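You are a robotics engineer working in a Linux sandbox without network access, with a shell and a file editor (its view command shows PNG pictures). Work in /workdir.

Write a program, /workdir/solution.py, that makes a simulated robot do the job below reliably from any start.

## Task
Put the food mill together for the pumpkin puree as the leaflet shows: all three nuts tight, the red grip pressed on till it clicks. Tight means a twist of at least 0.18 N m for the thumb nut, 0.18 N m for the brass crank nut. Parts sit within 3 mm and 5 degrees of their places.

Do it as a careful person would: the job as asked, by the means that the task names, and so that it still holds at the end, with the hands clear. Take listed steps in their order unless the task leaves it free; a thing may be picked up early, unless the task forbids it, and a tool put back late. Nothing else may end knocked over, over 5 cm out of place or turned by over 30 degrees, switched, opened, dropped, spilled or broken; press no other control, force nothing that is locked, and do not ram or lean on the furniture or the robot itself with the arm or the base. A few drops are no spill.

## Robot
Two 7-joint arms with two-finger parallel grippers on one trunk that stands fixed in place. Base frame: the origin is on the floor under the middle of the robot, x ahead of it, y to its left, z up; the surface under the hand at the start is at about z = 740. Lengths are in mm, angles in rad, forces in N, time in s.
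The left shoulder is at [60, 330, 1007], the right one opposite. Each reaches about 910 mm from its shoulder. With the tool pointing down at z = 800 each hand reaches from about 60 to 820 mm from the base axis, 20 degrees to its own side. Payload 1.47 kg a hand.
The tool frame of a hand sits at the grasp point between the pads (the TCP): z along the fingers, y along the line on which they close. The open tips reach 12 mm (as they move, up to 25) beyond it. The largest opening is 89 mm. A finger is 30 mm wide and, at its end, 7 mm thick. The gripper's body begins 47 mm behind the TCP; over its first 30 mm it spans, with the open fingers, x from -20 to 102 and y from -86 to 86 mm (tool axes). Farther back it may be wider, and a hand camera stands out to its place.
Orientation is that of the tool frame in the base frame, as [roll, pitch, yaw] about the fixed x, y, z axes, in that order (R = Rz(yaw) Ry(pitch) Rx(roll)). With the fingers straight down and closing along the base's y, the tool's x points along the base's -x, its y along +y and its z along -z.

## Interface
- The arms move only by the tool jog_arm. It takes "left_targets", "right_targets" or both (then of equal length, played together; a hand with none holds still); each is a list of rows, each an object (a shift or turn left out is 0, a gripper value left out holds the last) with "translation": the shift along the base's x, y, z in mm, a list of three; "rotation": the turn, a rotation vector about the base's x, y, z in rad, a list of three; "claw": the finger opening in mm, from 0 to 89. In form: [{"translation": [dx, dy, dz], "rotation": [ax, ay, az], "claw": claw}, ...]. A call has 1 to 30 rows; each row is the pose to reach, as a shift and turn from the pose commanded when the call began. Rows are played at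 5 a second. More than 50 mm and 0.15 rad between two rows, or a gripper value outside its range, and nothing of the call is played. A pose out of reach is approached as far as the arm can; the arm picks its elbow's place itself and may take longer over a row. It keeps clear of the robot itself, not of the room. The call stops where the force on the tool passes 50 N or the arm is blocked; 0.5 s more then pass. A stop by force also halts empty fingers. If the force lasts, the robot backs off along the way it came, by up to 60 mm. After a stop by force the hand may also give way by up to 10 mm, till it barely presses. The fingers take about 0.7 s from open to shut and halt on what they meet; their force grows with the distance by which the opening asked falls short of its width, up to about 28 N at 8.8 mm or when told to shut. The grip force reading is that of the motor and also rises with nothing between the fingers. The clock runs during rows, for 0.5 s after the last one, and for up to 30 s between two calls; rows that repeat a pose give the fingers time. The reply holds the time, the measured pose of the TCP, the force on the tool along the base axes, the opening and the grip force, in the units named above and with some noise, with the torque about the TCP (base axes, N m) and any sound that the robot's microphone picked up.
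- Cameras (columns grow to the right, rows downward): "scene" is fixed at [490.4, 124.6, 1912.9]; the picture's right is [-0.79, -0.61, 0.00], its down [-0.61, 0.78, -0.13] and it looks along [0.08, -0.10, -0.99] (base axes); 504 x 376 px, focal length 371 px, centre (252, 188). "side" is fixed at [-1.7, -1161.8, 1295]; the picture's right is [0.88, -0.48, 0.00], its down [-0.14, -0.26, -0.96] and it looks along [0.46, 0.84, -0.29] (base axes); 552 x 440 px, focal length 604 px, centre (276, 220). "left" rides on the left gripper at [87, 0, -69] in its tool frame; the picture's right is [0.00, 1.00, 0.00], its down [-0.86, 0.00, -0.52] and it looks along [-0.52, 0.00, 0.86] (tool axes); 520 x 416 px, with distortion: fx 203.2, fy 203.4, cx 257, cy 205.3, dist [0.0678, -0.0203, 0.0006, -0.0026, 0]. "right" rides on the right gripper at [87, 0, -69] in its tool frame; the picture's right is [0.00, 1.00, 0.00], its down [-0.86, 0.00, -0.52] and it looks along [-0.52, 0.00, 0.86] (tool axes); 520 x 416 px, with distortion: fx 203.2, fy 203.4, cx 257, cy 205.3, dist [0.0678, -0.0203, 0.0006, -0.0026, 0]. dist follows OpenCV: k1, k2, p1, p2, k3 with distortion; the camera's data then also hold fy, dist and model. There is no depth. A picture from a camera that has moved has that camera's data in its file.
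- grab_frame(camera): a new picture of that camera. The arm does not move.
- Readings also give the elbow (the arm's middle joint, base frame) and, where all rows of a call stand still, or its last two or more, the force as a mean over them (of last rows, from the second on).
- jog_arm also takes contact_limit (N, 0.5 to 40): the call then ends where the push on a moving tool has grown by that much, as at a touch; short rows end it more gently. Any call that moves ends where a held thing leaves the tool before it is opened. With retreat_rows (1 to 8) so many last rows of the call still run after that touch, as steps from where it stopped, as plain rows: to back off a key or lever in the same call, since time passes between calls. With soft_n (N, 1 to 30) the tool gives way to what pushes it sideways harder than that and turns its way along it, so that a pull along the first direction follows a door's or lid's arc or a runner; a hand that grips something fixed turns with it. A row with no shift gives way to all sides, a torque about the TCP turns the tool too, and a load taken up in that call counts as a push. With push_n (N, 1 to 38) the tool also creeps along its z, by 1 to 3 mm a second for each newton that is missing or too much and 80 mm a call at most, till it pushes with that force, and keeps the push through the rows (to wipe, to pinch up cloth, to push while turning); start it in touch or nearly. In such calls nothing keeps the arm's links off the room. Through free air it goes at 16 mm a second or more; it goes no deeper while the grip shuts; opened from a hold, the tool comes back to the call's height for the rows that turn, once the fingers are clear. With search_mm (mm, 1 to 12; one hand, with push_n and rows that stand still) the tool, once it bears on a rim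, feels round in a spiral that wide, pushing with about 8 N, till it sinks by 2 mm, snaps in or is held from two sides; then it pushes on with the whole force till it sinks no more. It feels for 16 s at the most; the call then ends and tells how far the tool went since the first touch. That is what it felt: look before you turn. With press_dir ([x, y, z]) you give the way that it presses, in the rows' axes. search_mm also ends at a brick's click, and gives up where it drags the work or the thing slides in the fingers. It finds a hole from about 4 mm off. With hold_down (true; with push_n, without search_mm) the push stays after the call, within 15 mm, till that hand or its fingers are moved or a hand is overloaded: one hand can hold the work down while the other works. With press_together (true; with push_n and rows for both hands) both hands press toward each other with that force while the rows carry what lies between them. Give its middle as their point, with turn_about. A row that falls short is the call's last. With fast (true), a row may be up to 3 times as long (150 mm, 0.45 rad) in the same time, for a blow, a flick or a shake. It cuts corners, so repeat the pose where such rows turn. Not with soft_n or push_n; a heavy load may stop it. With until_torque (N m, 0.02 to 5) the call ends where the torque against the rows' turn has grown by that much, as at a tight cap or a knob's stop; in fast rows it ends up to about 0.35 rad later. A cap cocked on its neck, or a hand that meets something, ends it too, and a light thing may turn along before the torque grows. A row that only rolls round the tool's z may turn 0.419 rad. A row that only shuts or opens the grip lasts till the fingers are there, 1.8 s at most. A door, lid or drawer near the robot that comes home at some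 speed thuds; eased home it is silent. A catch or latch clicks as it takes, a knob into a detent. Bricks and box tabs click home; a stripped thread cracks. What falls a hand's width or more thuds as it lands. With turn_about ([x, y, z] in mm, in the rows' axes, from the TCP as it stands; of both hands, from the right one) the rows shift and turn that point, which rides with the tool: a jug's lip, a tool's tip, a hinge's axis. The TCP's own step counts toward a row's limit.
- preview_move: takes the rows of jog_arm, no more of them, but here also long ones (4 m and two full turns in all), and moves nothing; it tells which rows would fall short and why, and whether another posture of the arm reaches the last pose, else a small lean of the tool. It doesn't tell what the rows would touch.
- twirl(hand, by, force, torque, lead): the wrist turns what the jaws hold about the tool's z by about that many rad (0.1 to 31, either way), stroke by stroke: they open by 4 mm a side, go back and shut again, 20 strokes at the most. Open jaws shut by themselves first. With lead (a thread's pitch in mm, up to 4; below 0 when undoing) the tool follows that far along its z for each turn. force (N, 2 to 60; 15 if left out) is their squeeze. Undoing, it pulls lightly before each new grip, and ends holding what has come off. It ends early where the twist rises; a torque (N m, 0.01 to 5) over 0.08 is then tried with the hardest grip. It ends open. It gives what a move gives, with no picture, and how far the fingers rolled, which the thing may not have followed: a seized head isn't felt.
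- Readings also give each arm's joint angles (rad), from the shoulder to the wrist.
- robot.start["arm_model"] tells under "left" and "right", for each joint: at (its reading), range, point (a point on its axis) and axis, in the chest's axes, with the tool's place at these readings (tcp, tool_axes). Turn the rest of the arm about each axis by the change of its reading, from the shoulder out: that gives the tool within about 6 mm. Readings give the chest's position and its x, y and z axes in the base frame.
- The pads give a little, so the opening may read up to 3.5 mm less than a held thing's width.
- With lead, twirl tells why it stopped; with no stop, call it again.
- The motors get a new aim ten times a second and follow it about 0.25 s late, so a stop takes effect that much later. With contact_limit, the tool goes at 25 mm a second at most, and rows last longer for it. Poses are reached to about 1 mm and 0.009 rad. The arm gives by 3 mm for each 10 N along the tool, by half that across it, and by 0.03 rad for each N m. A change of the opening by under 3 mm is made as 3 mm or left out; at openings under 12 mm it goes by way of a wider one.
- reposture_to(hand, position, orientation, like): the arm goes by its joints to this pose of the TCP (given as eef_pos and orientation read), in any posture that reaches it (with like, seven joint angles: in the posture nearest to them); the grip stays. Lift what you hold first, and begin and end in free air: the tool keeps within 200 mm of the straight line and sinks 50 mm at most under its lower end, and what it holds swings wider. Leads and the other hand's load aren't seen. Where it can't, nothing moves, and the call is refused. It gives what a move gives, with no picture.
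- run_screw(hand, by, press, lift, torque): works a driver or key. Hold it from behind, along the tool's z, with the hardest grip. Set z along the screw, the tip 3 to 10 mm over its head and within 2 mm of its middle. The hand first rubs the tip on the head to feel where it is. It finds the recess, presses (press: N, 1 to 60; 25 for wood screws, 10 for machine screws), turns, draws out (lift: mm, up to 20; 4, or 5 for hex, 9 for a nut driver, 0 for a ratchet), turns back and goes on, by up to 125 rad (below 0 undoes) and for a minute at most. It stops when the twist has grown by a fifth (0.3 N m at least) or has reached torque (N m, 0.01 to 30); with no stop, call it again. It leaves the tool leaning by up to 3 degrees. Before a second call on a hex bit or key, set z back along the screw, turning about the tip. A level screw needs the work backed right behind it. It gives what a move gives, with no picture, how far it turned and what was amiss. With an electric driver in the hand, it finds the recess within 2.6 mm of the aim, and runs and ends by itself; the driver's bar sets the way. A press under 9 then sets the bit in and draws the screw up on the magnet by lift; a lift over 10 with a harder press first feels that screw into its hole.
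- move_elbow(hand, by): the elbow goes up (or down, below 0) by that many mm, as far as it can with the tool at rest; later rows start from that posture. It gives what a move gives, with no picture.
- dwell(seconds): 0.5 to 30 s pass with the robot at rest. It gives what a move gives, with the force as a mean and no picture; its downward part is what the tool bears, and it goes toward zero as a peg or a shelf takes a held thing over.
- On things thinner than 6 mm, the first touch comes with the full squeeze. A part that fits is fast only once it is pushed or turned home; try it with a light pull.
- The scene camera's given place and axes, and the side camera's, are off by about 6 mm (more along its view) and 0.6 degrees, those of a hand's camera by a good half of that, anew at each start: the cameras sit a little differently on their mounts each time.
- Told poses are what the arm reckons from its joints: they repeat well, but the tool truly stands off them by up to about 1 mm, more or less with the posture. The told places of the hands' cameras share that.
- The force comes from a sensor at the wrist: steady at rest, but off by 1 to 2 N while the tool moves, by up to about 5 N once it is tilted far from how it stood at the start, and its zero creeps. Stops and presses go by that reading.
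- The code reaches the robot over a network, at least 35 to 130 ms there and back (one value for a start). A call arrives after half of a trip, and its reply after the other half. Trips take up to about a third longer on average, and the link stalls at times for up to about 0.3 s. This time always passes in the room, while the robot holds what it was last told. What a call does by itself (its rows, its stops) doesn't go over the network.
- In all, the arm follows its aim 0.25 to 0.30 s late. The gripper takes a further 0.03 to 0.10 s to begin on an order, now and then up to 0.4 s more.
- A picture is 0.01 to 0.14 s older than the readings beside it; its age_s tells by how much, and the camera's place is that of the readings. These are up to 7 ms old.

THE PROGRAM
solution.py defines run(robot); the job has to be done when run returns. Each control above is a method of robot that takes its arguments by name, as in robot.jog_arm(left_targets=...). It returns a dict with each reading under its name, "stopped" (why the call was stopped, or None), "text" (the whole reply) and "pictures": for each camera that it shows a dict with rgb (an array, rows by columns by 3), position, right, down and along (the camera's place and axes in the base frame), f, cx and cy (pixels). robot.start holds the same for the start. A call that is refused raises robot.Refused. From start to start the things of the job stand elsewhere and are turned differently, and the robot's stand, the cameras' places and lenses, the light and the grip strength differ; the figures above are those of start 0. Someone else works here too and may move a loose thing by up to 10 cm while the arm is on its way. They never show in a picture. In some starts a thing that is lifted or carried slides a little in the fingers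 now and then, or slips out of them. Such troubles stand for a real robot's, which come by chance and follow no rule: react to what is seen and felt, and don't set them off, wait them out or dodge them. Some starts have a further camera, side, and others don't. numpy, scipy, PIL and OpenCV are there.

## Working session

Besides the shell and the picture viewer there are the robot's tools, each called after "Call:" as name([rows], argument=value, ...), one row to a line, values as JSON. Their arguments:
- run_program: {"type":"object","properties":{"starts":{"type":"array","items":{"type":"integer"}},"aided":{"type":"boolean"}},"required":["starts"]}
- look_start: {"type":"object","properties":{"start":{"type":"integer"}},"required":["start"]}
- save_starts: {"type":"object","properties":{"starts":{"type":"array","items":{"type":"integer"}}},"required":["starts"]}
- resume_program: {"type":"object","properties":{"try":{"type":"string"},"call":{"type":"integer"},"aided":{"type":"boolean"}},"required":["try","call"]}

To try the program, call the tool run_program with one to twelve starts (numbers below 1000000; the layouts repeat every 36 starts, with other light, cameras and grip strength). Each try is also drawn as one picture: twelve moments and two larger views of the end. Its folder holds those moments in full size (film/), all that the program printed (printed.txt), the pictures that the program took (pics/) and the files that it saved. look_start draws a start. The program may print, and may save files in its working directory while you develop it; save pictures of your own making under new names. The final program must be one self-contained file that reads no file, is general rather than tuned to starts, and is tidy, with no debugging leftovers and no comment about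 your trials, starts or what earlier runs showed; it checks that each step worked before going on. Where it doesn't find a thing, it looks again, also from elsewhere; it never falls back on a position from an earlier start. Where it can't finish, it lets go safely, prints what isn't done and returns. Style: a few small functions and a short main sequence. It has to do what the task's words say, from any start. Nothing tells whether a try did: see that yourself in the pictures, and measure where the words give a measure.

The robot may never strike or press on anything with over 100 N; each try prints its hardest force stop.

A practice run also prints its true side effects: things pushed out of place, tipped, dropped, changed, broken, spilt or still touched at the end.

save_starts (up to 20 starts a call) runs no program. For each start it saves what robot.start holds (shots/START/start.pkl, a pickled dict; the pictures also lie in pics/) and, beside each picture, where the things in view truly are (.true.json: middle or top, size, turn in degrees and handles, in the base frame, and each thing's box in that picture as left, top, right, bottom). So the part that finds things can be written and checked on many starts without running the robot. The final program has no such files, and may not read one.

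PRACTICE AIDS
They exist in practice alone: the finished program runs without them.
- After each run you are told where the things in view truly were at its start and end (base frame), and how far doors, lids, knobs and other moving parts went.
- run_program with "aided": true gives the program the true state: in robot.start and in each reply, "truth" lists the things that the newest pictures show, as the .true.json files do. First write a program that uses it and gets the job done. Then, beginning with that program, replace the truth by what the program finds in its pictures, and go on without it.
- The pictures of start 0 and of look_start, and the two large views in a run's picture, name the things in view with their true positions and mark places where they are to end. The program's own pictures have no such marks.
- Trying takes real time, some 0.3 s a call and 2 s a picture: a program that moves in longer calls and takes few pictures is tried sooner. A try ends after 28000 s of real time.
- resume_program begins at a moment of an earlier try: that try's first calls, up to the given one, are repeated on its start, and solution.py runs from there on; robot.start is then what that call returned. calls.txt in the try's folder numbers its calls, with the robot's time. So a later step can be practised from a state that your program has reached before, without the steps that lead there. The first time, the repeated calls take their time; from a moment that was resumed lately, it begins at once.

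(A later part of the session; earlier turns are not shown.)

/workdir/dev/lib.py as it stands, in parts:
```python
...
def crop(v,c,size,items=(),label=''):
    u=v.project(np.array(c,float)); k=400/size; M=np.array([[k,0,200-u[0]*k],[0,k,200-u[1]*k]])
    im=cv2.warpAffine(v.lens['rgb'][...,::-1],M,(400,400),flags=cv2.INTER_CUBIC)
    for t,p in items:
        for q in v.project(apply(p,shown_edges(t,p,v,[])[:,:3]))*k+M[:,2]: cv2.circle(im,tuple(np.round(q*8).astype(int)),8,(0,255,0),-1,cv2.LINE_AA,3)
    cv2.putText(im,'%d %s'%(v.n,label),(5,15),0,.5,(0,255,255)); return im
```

Call:
run_program(starts=[92,96,99,102,103,106,110,117,133,137])

```text
start 92: the program ran to its end; ended at 2477 s after 1670 calls; force stops 0; side effects: none; picture: runs/044_start92/film.png
truly, at the start (base frame, mm): food mill bowl middle [677.0, -85.0, 806.0], turned -90.0 degrees; sieve disc middle [501.0, 13.0, 750.0], turned -69.0 degrees; mill paddle middle [545.0, -371.0, 802.0], turned 171.0 degrees; bearing sleeve middle [800.0, -450.0, 763.0], turned 63.0 degrees; cross bar middle [597.0, 274.0, 758.0], turned 2.0 degrees; mill crank middle [636.0, 369.0, 752.0], turned -5.0 degrees; thumb nut middle [643.0, -268.0, 755.0], turned -105.0 degrees; thumb nut middle [713.0, -344.0, 755.0], turned -51.0 degrees; brass crank nut middle [655.0, -337.0, 755.0], turned 83.0 degrees; crank grip middle [742.0, 104.0, 753.0], turned 117.0 degrees; ribbed rest middle [598.0, 249.0, 747.0], turned -88.0 degrees
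truly, at the end (base frame, mm): food mill bowl middle [671.0, -84.0, 806.0], turned -91.0 degrees; sieve disc middle [656.0, -110.0, 784.0], turned -86.0 degrees; mill paddle middle [671.0, -110.0, 830.0], turned -90.0 degrees; bearing sleeve middle [655.0, -110.0, 830.0], turned 83.0 degrees; cross bar middle [657.0, -109.0, 857.0], turned -80.0 degrees; mill crank middle [636.0, 369.0, 752.0], turned -5.0 degrees; thumb nut middle [666.0, -314.0, 762.0], turned 163.0 degrees; thumb nut middle [718.0, -345.0, 755.0], turned -65.0 degrees; brass crank nut middle [657.0, -337.0, 755.0], turned 83.0 degrees; crank grip middle [742.0, 104.0, 753.0], turned 117.0 degrees; ribbed rest middle [598.0, 249.0, 747.0], turned -88.0 degrees; mill parts board middle [614.0, -332.0, 750.0], turned -89.0 degrees
Trying again: the fingers do not get round the first thumb nut.
Trying again: the first thumb nut does not go onto its seat.
Trying again: the first thumb nut does not go onto its seat.
Trying again: the first thumb nut does not go onto its seat.
Trying again: the first thumb nut does not go onto its seat.
Trying again: the first thumb nut slipped out of the fingers.
Trying again: the first thumb nut does not go onto its seat.
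Trying again: the first thumb nut does not go onto its seat.
Trying again: the first thumb nut does not go onto its seat.
Trying again: the first thumb nut does not go onto its seat.
Trying again: the first thumb nut does not go onto its seat.
Trying again: the first thumb nut does not go onto its seat.
Not done: first thumb nut, second thumb nut, crank, brass nut, red grip (the first thumb nut could not be fitted).

start 96: the program ran to its end; ended at 1028 s after 640 calls; force stops 0; side effects: none; picture: runs/044_start96/film.png
truly, at the start (base frame, mm): food mill bowl middle [668.0, 52.0, 806.0], turned -89.0 degrees; sieve disc middle [476.0, 215.0, 750.0], turned -90.0 degrees; mill paddle middle [526.0, -190.0, 795.0], turned -38.0 degrees; bearing sleeve middle [679.0, -255.0, 763.0], turned -23.0 degrees; cross bar middle [684.0, 459.0, 758.0], turned -6.0 degrees; mill crank middle [745.0, 254.0, 752.0], turned 166.0 degrees; thumb nut middle [850.0, -246.0, 747.0], turned 16.0 degrees; thumb nut middle [790.0, -282.0, 747.0], turned -26.0 degrees; brass crank nut middle [652.0, -160.0, 755.0], turned 117.0 degrees; crank grip middle [509.0, 80.0, 753.0], turned -66.0 degrees
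truly, at the end (base frame, mm): food mill bowl middle [665.0, 53.0, 806.0], turned -92.0 degrees; sieve disc middle [652.0, 29.0, 784.0], turned -107.0 degrees; mill paddle middle [666.0, 28.0, 830.0], turned -92.0 degrees; bearing sleeve middle [652.0, 29.0, 830.0], turned -68.0 degrees; cross bar middle [652.0, 28.0, 857.0], turned -92.0 degrees; mill crank middle [652.0, -5.0, 875.0], turned -90.0 degrees; thumb nut middle [650.0, -79.0, 867.0], turned -18.0 degrees; thumb nut middle [655.0, 133.0, 867.0], turned -38.0 degrees; brass crank nut middle [652.0, 28.0, 881.0], turned -85.0 degrees; crank grip middle [652.0, -39.0, 893.0], turned 154.0 degrees

start 99: the program ran to its end; ended at 1254 s after 772 calls; force stops 0; side effects: none; picture: runs/044_start99/film.png
truly, at the start (base frame, mm): food mill bowl middle [627.0, 15.0, 806.0], turned -90.0 degrees; sieve disc middle [529.0, 222.0, 750.0], turned -96.0 degrees; mill paddle middle [441.0, -245.0, 802.0], turned -155.0 degrees; bearing sleeve middle [421.0, -49.0, 763.0], turned -96.0 degrees; cross bar middle [546.0, 380.0, 758.0], turned -1.0 degrees; mill crank middle [577.0, 447.0, 752.0], turned 6.0 degrees; thumb nut middle [701.0, -257.0, 747.0], turned -118.0 degrees; thumb nut middle [781.0, -231.0, 747.0], turned 23.0 degrees; brass crank nut middle [588.0, -253.0, 755.0], turned 56.0 degrees; crank grip middle [715.0, 232.0, 753.0], turned -113.0 degrees; mill parts board middle [518.0, -223.0, 750.0], turned -92.0 degrees; clear panel cover middle [605.0, -395.0, 768.0], turned 0.0 degrees
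truly, at the end (base frame, mm): food mill bowl middle [623.0, 17.0, 806.0], turned -92.0 degrees; sieve disc middle [609.0, -7.0, 784.0], turned -112.0 degrees; mill paddle middle [625.0, -9.0, 830.0], turned -94.0 degrees; bearing sleeve middle [610.0, -8.0, 830.0], turned -91.0 degrees; cross bar middle [611.0, -9.0, 857.0], turned -91.0 degrees; mill crank middle [610.0, -42.0, 875.0], turned -90.0 degrees; thumb nut middle [608.0, -115.0, 867.0], turned -156.0 degrees; thumb nut middle [613.0, 97.0, 867.0], turned -19.0 degrees; brass crank nut middle [610.0, -10.0, 881.0], turned -109.0 degrees; crank grip middle [610.0, -76.0, 892.0], turned 159.0 degrees; mill parts board middle [518.0, -223.0, 750.0], turned -92.0 degrees; ribbed rest middle [546.0, 355.0, 747.0], turned -91.0 degrees; clear panel cover middle [605.0, -395.0, 768.0], turned 0.0 degrees
Trying again: the fingers missed the second thumb nut.
Trying again: the brass nut slipped out of the fingers.

start 102: the program ran to its end; ended at 1197 s after 711 calls; force stops 0; side effects: none; picture: runs/044_start102/film.png
truly, at the start (base frame, mm): food mill bowl middle [677.0, -34.0, 806.0], turned -90.0 degrees; sieve disc middle [502.0, 60.0, 750.0], turned -106.0 degrees; mill paddle middle [534.0, -275.0, 802.0], turned 114.0 degrees; bearing sleeve middle [874.0, -324.0, 763.0], turned 71.0 degrees; cross bar middle [634.0, 337.0, 758.0], turned 8.0 degrees; mill crank middle [755.0, 250.0, 752.0], turned 40.0 degrees; thumb nut middle [490.0, -62.0, 747.0], turned -78.0 degrees; thumb nut middle [716.0, -222.0, 752.0], turned 4.0 degrees; brass crank nut middle [737.0, -286.0, 755.0], turned 16.0 degrees; crank grip middle [666.0, 438.0, 753.0], turned -121.0 degrees
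truly, at the end (base frame, mm): food mill bowl middle [675.0, -35.0, 806.0], turned -93.0 degrees; sieve disc middle [662.0, -58.0, 784.0], turned -125.0 degrees; mill paddle middle [676.0, -60.0, 830.0], turned -96.0 degrees; bearing sleeve middle [661.0, -58.0, 830.0], turned 85.0 degrees; cross bar middle [661.0, -59.0, 857.0], turned -93.0 degrees; mill crank middle [662.0, -91.0, 875.0], turned -90.0 degrees; thumb nut middle [656.0, -165.0, 867.0], turned -140.0 degrees; thumb nut middle [668.0, 46.0, 867.0], turned -111.0 degrees; brass crank nut middle [662.0, -59.0, 880.0], turned -143.0 degrees; crank grip middle [662.0, -125.0, 894.0], turned -177.0 degrees

start 103: the program ran to its end; ended at 1035 s after 663 calls; force stops 0; side effects: none; picture: runs/044_start103/film.png
truly, at the start (base frame, mm): food mill bowl middle [644.0, 1.0, 806.0], turned -89.0 degrees; sieve disc middle [463.0, 203.0, 750.0], turned -100.0 degrees; mill paddle middle [395.0, -252.0, 794.0], turned -165.0 degrees; bearing sleeve middle [651.0, -229.0, 771.0], turned 13.0 degrees; cross bar middle [599.0, 373.0, 758.0], turned 1.0 degrees; mill crank middle [631.0, 455.0, 752.0], turned 89.0 degrees; thumb nut middle [732.0, -203.0, 755.0], turned 125.0 degrees; thumb nut middle [600.0, -309.0, 747.0], turned -156.0 degrees; brass crank nut middle [494.0, -68.0, 747.0], turned -13.0 degrees; crank grip middle [652.0, 207.0, 761.0], turned -85.0 degrees
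truly, at the end (base frame, mm): food mill bowl middle [641.0, 2.0, 806.0], turned -89.0 degrees; sieve disc middle [630.0, -23.0, 784.0], turned -115.0 degrees; mill paddle middle [645.0, -23.0, 830.0], turned -89.0 degrees; bearing sleeve middle [630.0, -23.0, 830.0], turned -21.0 degrees; cross bar middle [630.0, -24.0, 857.0], turned -89.0 degrees; mill crank middle [631.0, -57.0, 875.0], turned -88.0 degrees; thumb nut middle [632.0, -130.0, 867.0], turned 47.0 degrees; thumb nut middle [627.0, 82.0, 867.0], turned 160.0 degrees; brass crank nut middle [630.0, -24.0, 880.0], turned 88.0 degrees; crank grip middle [632.0, -90.0, 894.0], turned -114.0 degrees; clear panel cover middle [605.0, -395.0, 768.0], turned 0.0 degrees; ribbed rest middle [600.0, 348.0, 747.0], turned -90.0 degrees
Trying again: the red grip is not where it was.

start 106: the program ran to its end; ended at 1436 s after 878 calls; force stops 0; side effects: none; picture: runs/044_start106/film.png
truly, at the start (base frame, mm): food mill bowl middle [677.0, -35.0, 806.0], turned -90.0 degrees; sieve disc middle [596.0, 167.0, 750.0], turned -87.0 degrees; mill paddle middle [423.0, -38.0, 794.0], turned 97.0 degrees; bearing sleeve middle [512.0, -316.0, 750.0], turned 82.0 degrees; cross bar middle [654.0, 323.0, 758.0], turned -1.0 degrees; mill crank middle [735.0, 371.0, 752.0], turned -5.0 degrees; thumb nut middle [620.0, -218.0, 755.0], turned 143.0 degrees; thumb nut middle [799.0, -258.0, 751.0], turned -88.0 degrees; brass crank nut middle [605.0, -359.0, 747.0], turned 72.0 degrees; crank grip middle [732.0, 167.0, 753.0], turned -105.0 degrees; mill parts board middle [665.0, -275.0, 750.0], turned -90.0 degrees
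truly, at the end (base frame, mm): food mill bowl middle [674.0, -36.0, 806.0], turned -92.0 degrees; sieve disc middle [661.0, -59.0, 784.0], turned -121.0 degrees; mill paddle middle [676.0, -61.0, 830.0], turned -92.0 degrees; bearing sleeve middle [661.0, -60.0, 830.0], turned 36.0 degrees; cross bar middle [661.0, -61.0, 857.0], turned -92.0 degrees; mill crank middle [661.0, -94.0, 875.0], turned -92.0 degrees; thumb nut middle [657.0, -167.0, 867.0], turned 108.0 degrees; thumb nut middle [665.0, 45.0, 867.0], turned -108.0 degrees; brass crank nut middle [662.0, -62.0, 881.0], turned 48.0 degrees; crank grip middle [660.0, -128.0, 892.0], turned 153.0 degrees
Trying again: the fingers do not get round the sleeve.

start 110: the program ran to its end; ended at 1204 s after 771 calls; force stops 0; side effects: none; picture: runs/044_start110/film.png
truly, at the start (base frame, mm): food mill bowl middle [627.0, 16.0, 806.0], turned -90.0 degrees; sieve disc middle [538.0, 213.0, 750.0], turned -87.0 degrees; mill paddle middle [631.0, -243.0, 802.0], turned 177.0 degrees; bearing sleeve middle [759.0, -210.0, 750.0], turned 92.0 degrees; cross bar middle [597.0, 385.0, 758.0], turned 6.0 degrees; mill crank middle [711.0, 282.0, 752.0], turned 69.0 degrees; thumb nut middle [454.0, 38.0, 747.0], turned 118.0 degrees; thumb nut middle [483.0, -236.0, 755.0], turned -110.0 degrees; brass crank nut middle [863.0, -291.0, 747.0], turned -73.0 degrees; crank grip middle [643.0, 248.0, 753.0], turned 116.0 degrees
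truly, at the end (base frame, mm): food mill bowl middle [621.0, 14.0, 806.0], turned -96.0 degrees; sieve disc middle [607.0, -8.0, 784.0], turned -108.0 degrees; mill paddle middle [622.0, -10.0, 830.0], turned -95.0 degrees; bearing sleeve middle [607.0, -9.0, 830.0], turned -178.0 degrees; cross bar middle [606.0, -10.0, 857.0], turned -96.0 degrees; mill crank middle [604.0, -43.0, 875.0], turned -96.0 degrees; thumb nut middle [618.0, 95.0, 867.0], turned 169.0 degrees; thumb nut middle [596.0, -115.0, 867.0], turned 155.0 degrees; brass crank nut middle [607.0, -10.0, 881.0], turned 112.0 degrees; crank grip middle [600.0, -77.0, 892.0], turned 130.0 degrees; clear panel cover middle [605.0, -395.0, 768.0], turned 0.0 degrees; ribbed rest middle [600.0, 360.0, 747.0], turned -84.0 degrees; mill parts board middle [602.0, -222.0, 750.0], turned -88.0 degrees
Trying again: the brass nut slipped out of the fingers.

start 117: the program ran to its end; ended at 1099 s after 696 calls; force stops 0; side effects: none; picture: runs/044_start117/film.png
truly, at the start (base frame, mm): food mill bowl middle [677.0, 65.0, 806.0], turned -90.0 degrees; sieve disc middle [544.0, 259.0, 750.0], turned -92.0 degrees; mill paddle middle [873.0, -242.0, 794.0], turned 87.0 degrees; bearing sleeve middle [484.0, -27.0, 763.0], turned -166.0 degrees; cross bar middle [709.0, 444.0, 758.0], turned -14.0 degrees; mill crank middle [614.0, 406.0, 766.0], turned 179.0 degrees; thumb nut middle [492.0, -81.0, 747.0], turned -148.0 degrees; thumb nut middle [696.0, -176.0, 755.0], turned -73.0 degrees; brass crank nut middle [394.0, -127.0, 747.0], turned 57.0 degrees; crank grip middle [771.0, 279.0, 753.0], turned -129.0 degrees; mill parts board middle [665.0, -175.0, 750.0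], turned -90.0 degrees; clear panel cover middle [655.0, -345.0, 768.0], turned 0.0 degrees
truly, at the end (base frame, mm): food mill bowl middle [666.0, 67.0, 806.0], turned -107.0 degrees; sieve disc middle [648.0, 47.0, 784.0], turned -137.0 degrees; mill paddle middle [662.0, 42.0, 830.0], turned -106.0 degrees; bearing sleeve middle [648.0, 47.0, 830.0], turned -122.0 degrees; cross bar middle [647.0, 46.0, 857.0], turned 73.0 degrees; mill crank middle [639.0, 15.0, 875.0], turned -107.0 degrees; thumb nut middle [617.0, -56.0, 867.0], turned 173.0 degrees; thumb nut middle [678.0, 147.0, 867.0], turned -104.0 degrees; brass crank nut middle [648.0, 46.0, 880.0], turned -118.0 degrees; crank grip middle [629.0, -17.0, 894.0], turned 175.0 degrees
Trying again: the sieve disc is not where it was.

start 133: the program ran to its end; ended at 1401 s after 872 calls; force stops 0; side effects: none; picture: runs/044_start133/film.png
truly, at the start (base frame, mm): food mill bowl middle [677.0, -35.0, 806.0], turned -90.0 degrees; sieve disc middle [506.0, 82.0, 750.0], turned -86.0 degrees; mill paddle middle [586.0, -298.0, 802.0], turned -91.0 degrees; bearing sleeve middle [505.0, -335.0, 771.0], turned -155.0 degrees; cross bar middle [780.0, 351.0, 758.0], turned 18.0 degrees; mill crank middle [740.0, 279.0, 767.0], turned 173.0 degrees; thumb nut middle [500.0, -143.0, 747.0], turned 59.0 degrees; thumb nut middle [663.0, -224.0, 749.0], turned -14.0 degrees; brass crank nut middle [506.0, -255.0, 755.0], turned -165.0 degrees; crank grip middle [646.0, 180.0, 753.0], turned -152.0 degrees
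truly, at the end (base frame, mm): food mill bowl middle [675.0, -33.0, 806.0], turned -93.0 degrees; sieve disc middle [661.0, -57.0, 784.0], turned -108.0 degrees; mill paddle middle [676.0, -59.0, 830.0], turned -96.0 degrees; bearing sleeve middle [661.0, -57.0, 830.0], turned -46.0 degrees; cross bar middle [661.0, -58.0, 857.0], turned -93.0 degrees; mill crank middle [660.0, -90.0, 875.0], turned -94.0 degrees; thumb nut middle [656.0, -164.0, 867.0], turned 81.0 degrees; thumb nut middle [668.0, 48.0, 867.0], turned -128.0 degrees; brass crank nut middle [661.0, -58.0, 880.0], turned -33.0 degrees; crank grip middle [657.0, -124.0, 894.0], turned 147.0 degrees; mill parts board middle [626.0, -299.0, 750.0], turned -91.0 degrees
Trying again: the fingers missed the sieve disc.
Trying again: the cross bar is not where it was.

start 137: the program ran to its end; ended at 1253 s after 757 calls; force stops 0; side effects: none; picture: runs/044_start137/film.png
truly, at the start (base frame, mm): food mill bowl middle [610.0, -96.0, 806.0], turned -88.0 degrees; sieve disc middle [547.0, 116.0, 750.0], turned -84.0 degrees; mill paddle middle [575.0, -325.0, 802.0], turned -90.0 degrees; bearing sleeve middle [506.0, -303.0, 771.0], turned -85.0 degrees; cross bar middle [625.0, 295.0, 758.0], turned 17.0 degrees; mill crank middle [730.0, 250.0, 757.0], turned 52.0 degrees; thumb nut middle [669.0, -408.0, 747.0], turned -4.0 degrees; thumb nut middle [368.0, -197.0, 747.0], turned 180.0 degrees; brass crank nut middle [811.0, -403.0, 747.0], turned -43.0 degrees; crank grip middle [443.0, -100.0, 753.0], turned 109.0 degrees; mill parts board middle [615.0, -325.0, 750.0], turned -90.0 degrees
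truly, at the end (base frame, mm): food mill bowl middle [607.0, -97.0, 806.0], turned -90.0 degrees; sieve disc middle [594.0, -121.0, 784.0], turned -132.0 degrees; mill paddle middle [609.0, -121.0, 830.0], turned -89.0 degrees; bearing sleeve middle [593.0, -121.0, 830.0], turned -58.0 degrees; cross bar middle [594.0, -122.0, 857.0], turned -90.0 degrees; mill crank middle [594.0, -154.0, 875.0], turned -91.0 degrees; thumb nut middle [596.0, -16.0, 867.0], turned -74.0 degrees; thumb nut middle [594.0, -228.0, 867.0], turned 149.0 degrees; brass crank nut middle [594.0, -122.0, 880.0], turned -67.0 degrees; crank grip middle [593.0, -187.0, 894.0], turned -96.0 degrees; ribbed rest middle [615.0, 283.0, 747.0], turned -72.0 degrees; mill parts board middle [618.0, -327.0, 750.0], turned -90.0 degrees; clear panel cover middle [605.0, -495.0, 768.0], turned 0.0 degrees
Trying again: the fingers missed the crank.
Trying again: the fingers do not get round the crank.
Trying again: the fingers do not get round the crank.
Trying again: the fingers do not get round the crank.
```

```bash
cd /workdir; ls runs | tail -15; wc -l solution.py; ls runs/044_start92 runs/044_start96
```

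```text
043_start116
043_start150
043_start90
043_start94
043_start97
044_start102
044_start103
044_start106
044_start110
044_start117
044_start133
044_start137
044_start92
044_start96
044_start99
1815 solution.py
runs/044_start92:
calls.txt
film
film.png
pics
printed.txt
solution.py

runs/044_start96:
calls.txt
film
film.png
pics
printed.txt
solution.py
```

View /workdir/runs/044_start92/film.png

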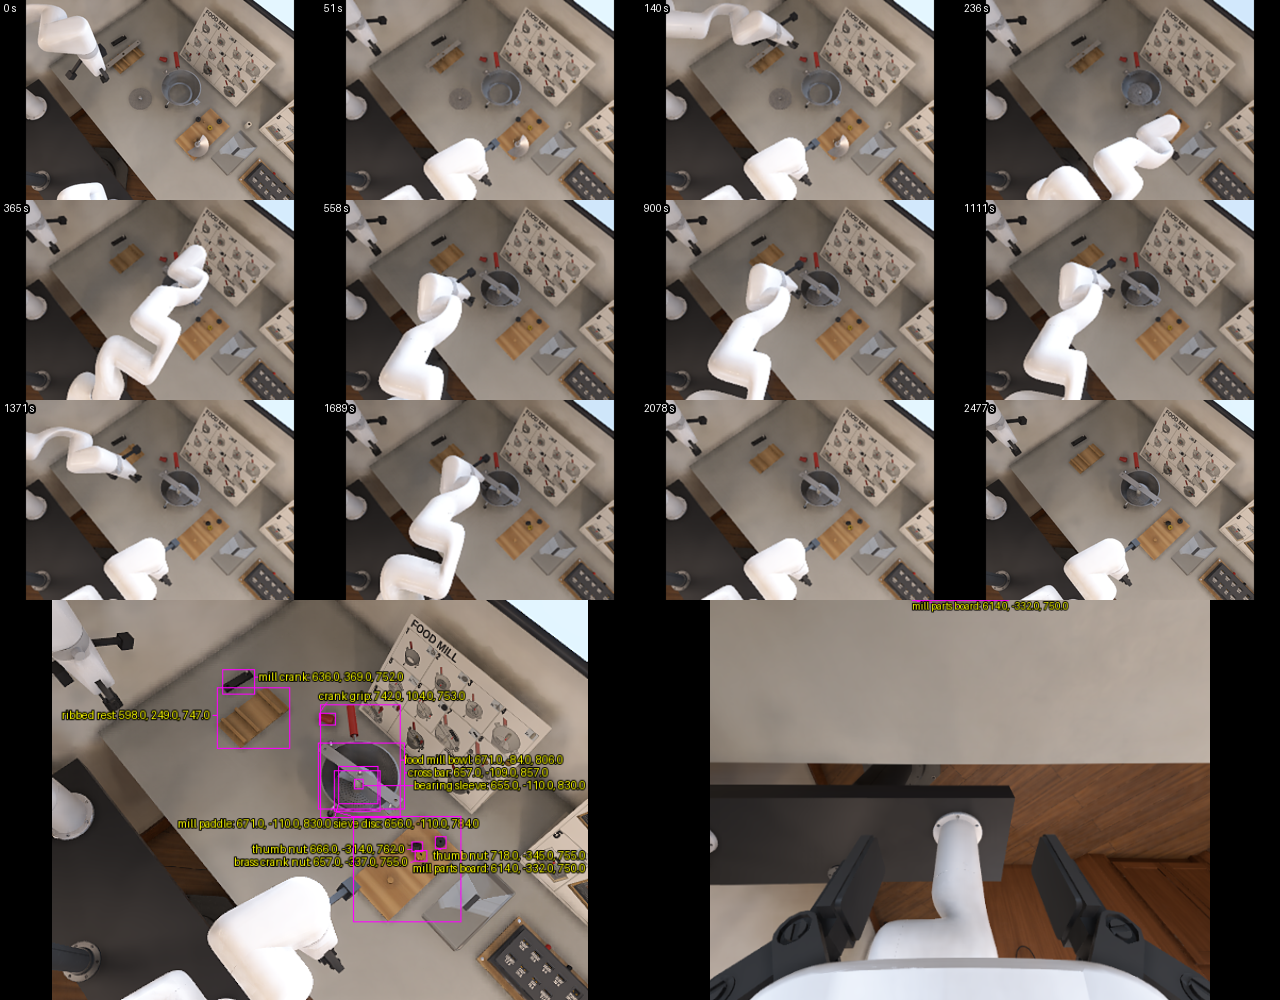

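View /workdir/runs/044_start96/film.png

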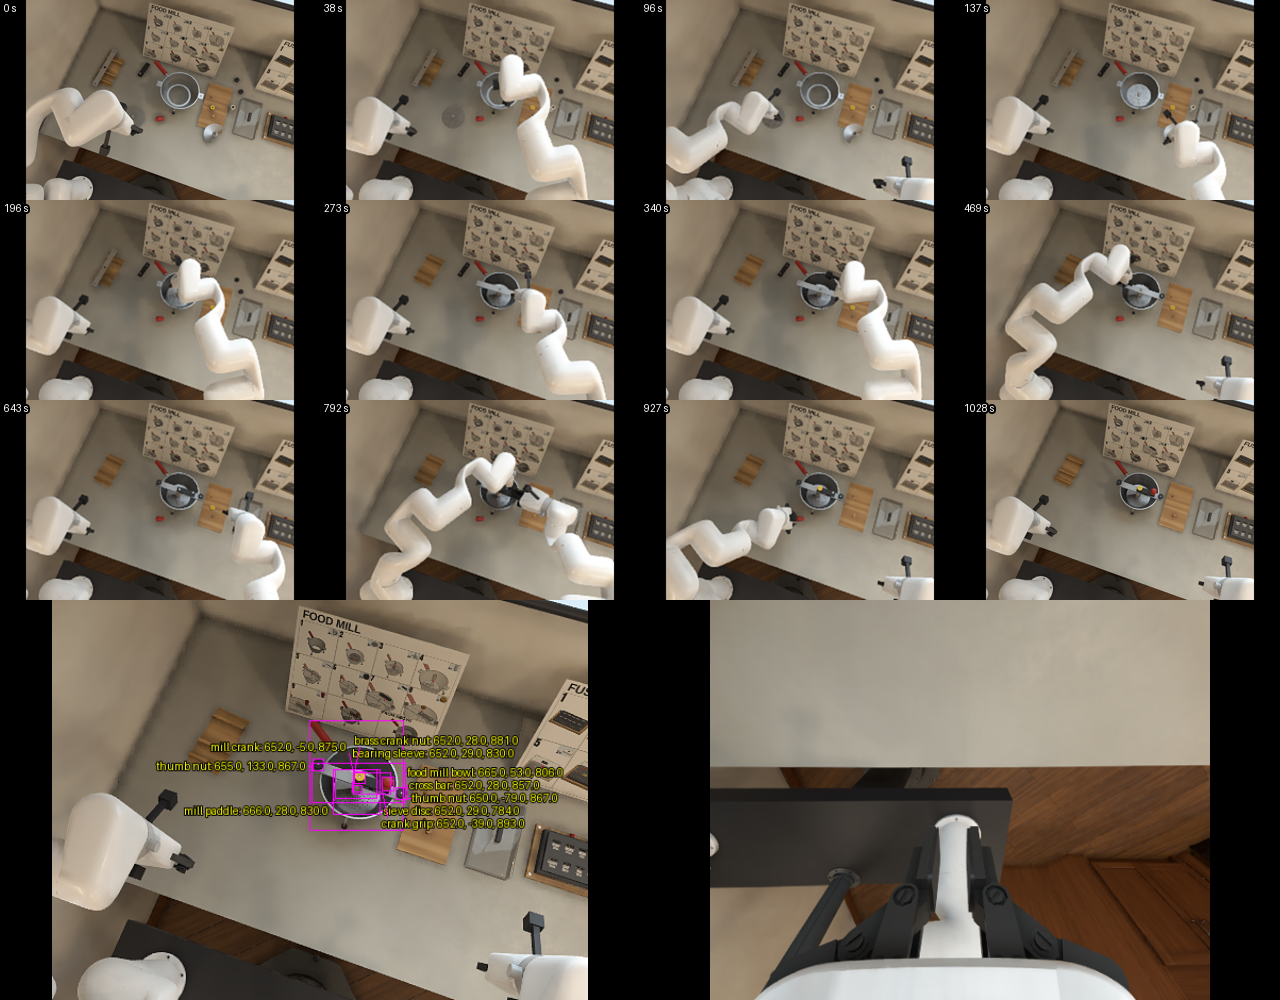

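```bash
cd /workdir; python3 - <<'E'
from PIL import Image, ImageDraw
S=[99,102,103,106,110,117,133,137]
W=Image.new('RGB',(540*3,400*3))
for i,s in enumerate(S):
    im=Image.open(f'runs/044_start{s}/film.png').convert('RGB').crop((50,600,590,1000))
    ImageDraw.Draw(im).text((5,5),str(s),fill=(255,255,255))
    W.paste(im,((i%3)*540,(i//3)*400))
W.save('/tmp/ends044.png')
E
for s in 92 96 99 102 103 106 110 117 133 137; do echo "== $s"; cmp solution.py runs/044_start$s/solution.py && echo same; tail -n 25 runs/044_start$s/printed.txt | cut -c1-170; done; grep -nE "open\(|pickle|truth|imwrite|\.save\(|imread" solution.py
```

```text
== 92
same
Trying again: the fingers do not get round the first thumb nut.
Trying again: the first thumb nut does not go onto its seat.
Trying again: the first thumb nut does not go onto its seat.
Trying again: the first thumb nut does not go onto its seat.
Trying again: the first thumb nut does not go onto its seat.
Trying again: the first thumb nut slipped out of the fingers.
Trying again: the first thumb nut does not go onto its seat.
Trying again: the first thumb nut does not go onto its seat.
Trying again: the first thumb nut does not go onto its seat.
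Trying again: the first thumb nut does not go onto its seat.
Trying again: the first thumb nut does not go onto its seat.
Trying again: the first thumb nut does not go onto its seat.
Not done: first thumb nut, second thumb nut, crank, brass nut, red grip (the first thumb nut could not be fitted).
== 96
same
== 99
same
Trying again: the fingers missed the second thumb nut.
Trying again: the brass nut slipped out of the fingers.
== 102
same
== 103
same
Trying again: the red grip is not where it was.
== 106
same
Trying again: the fingers do not get round the sleeve.
== 110
same
Trying again: the brass nut slipped out of the fingers.
== 117
same
Trying again: the sieve disc is not where it was.
== 133
same
Trying again: the fingers missed the sieve disc.
Trying again: the cross bar is not where it was.
== 137
same
Trying again: the fingers missed the crank.
Trying again: the fingers do not get round the crank.
Trying again: the fingers do not get round the crank.
Trying again: the fingers do not get round the crank.
```

View /tmp/ends044.png

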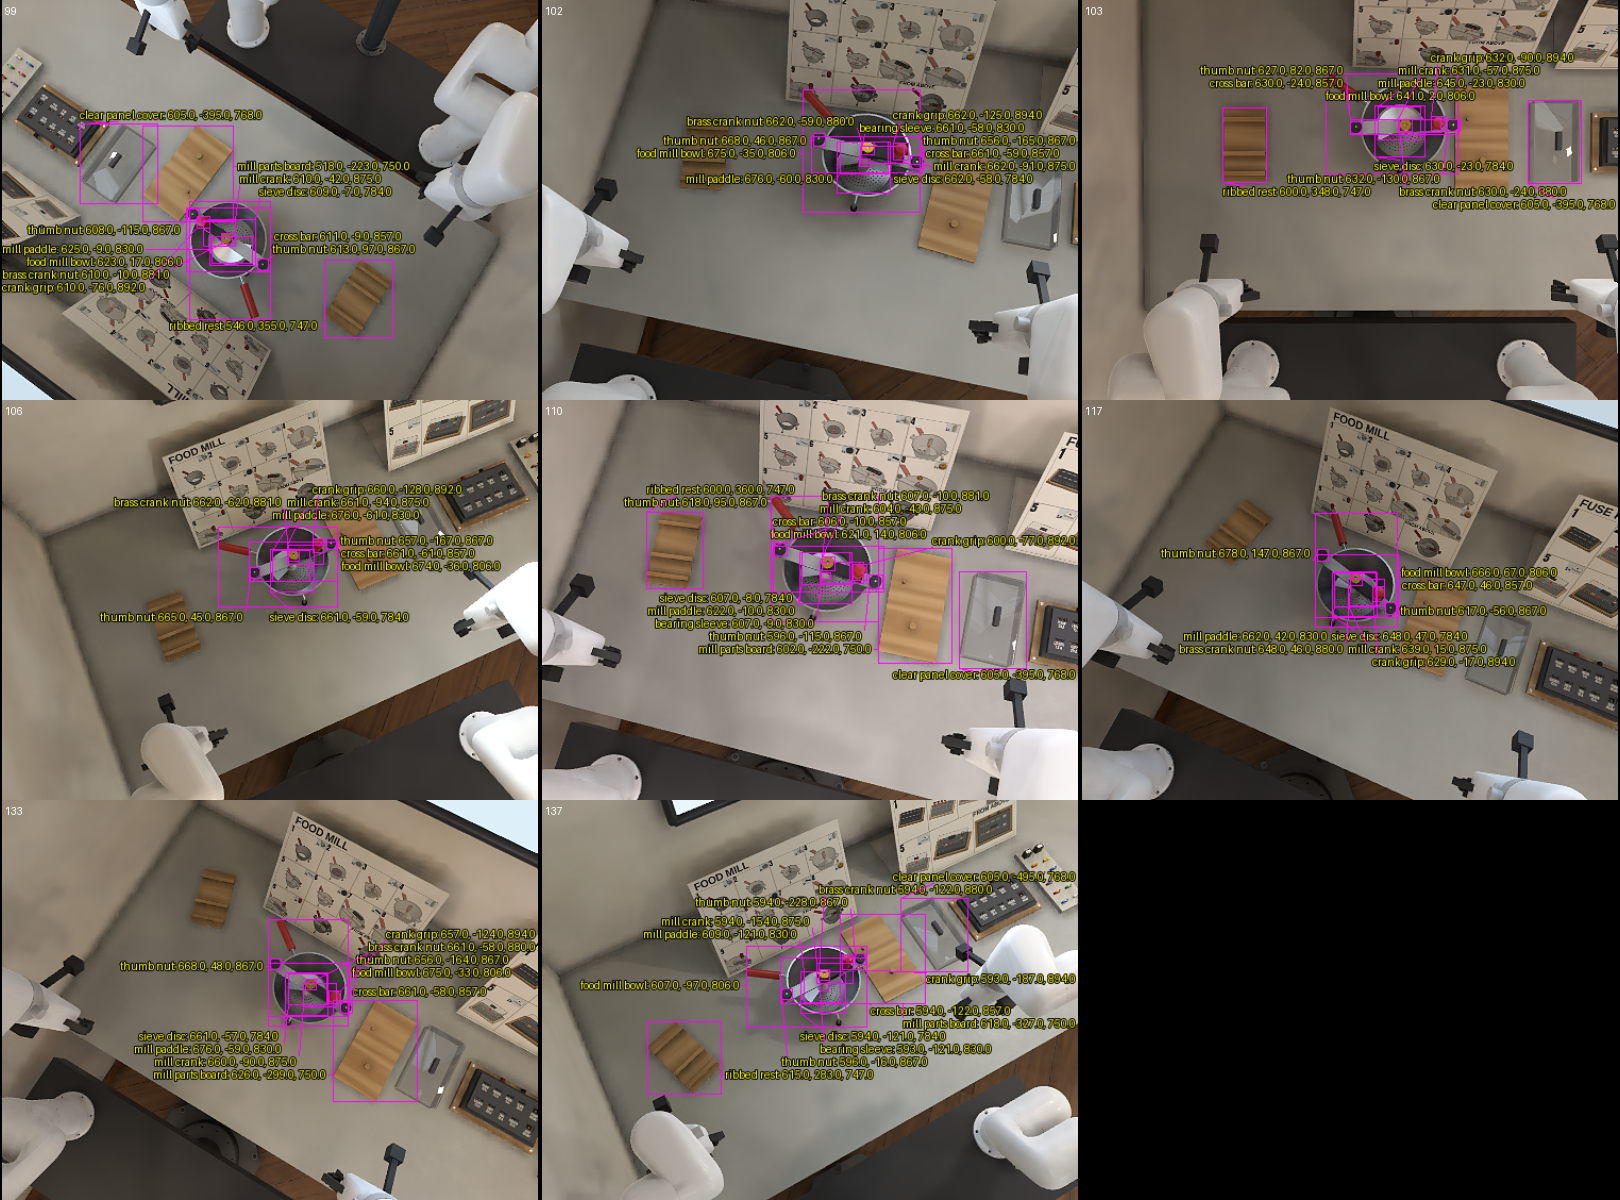

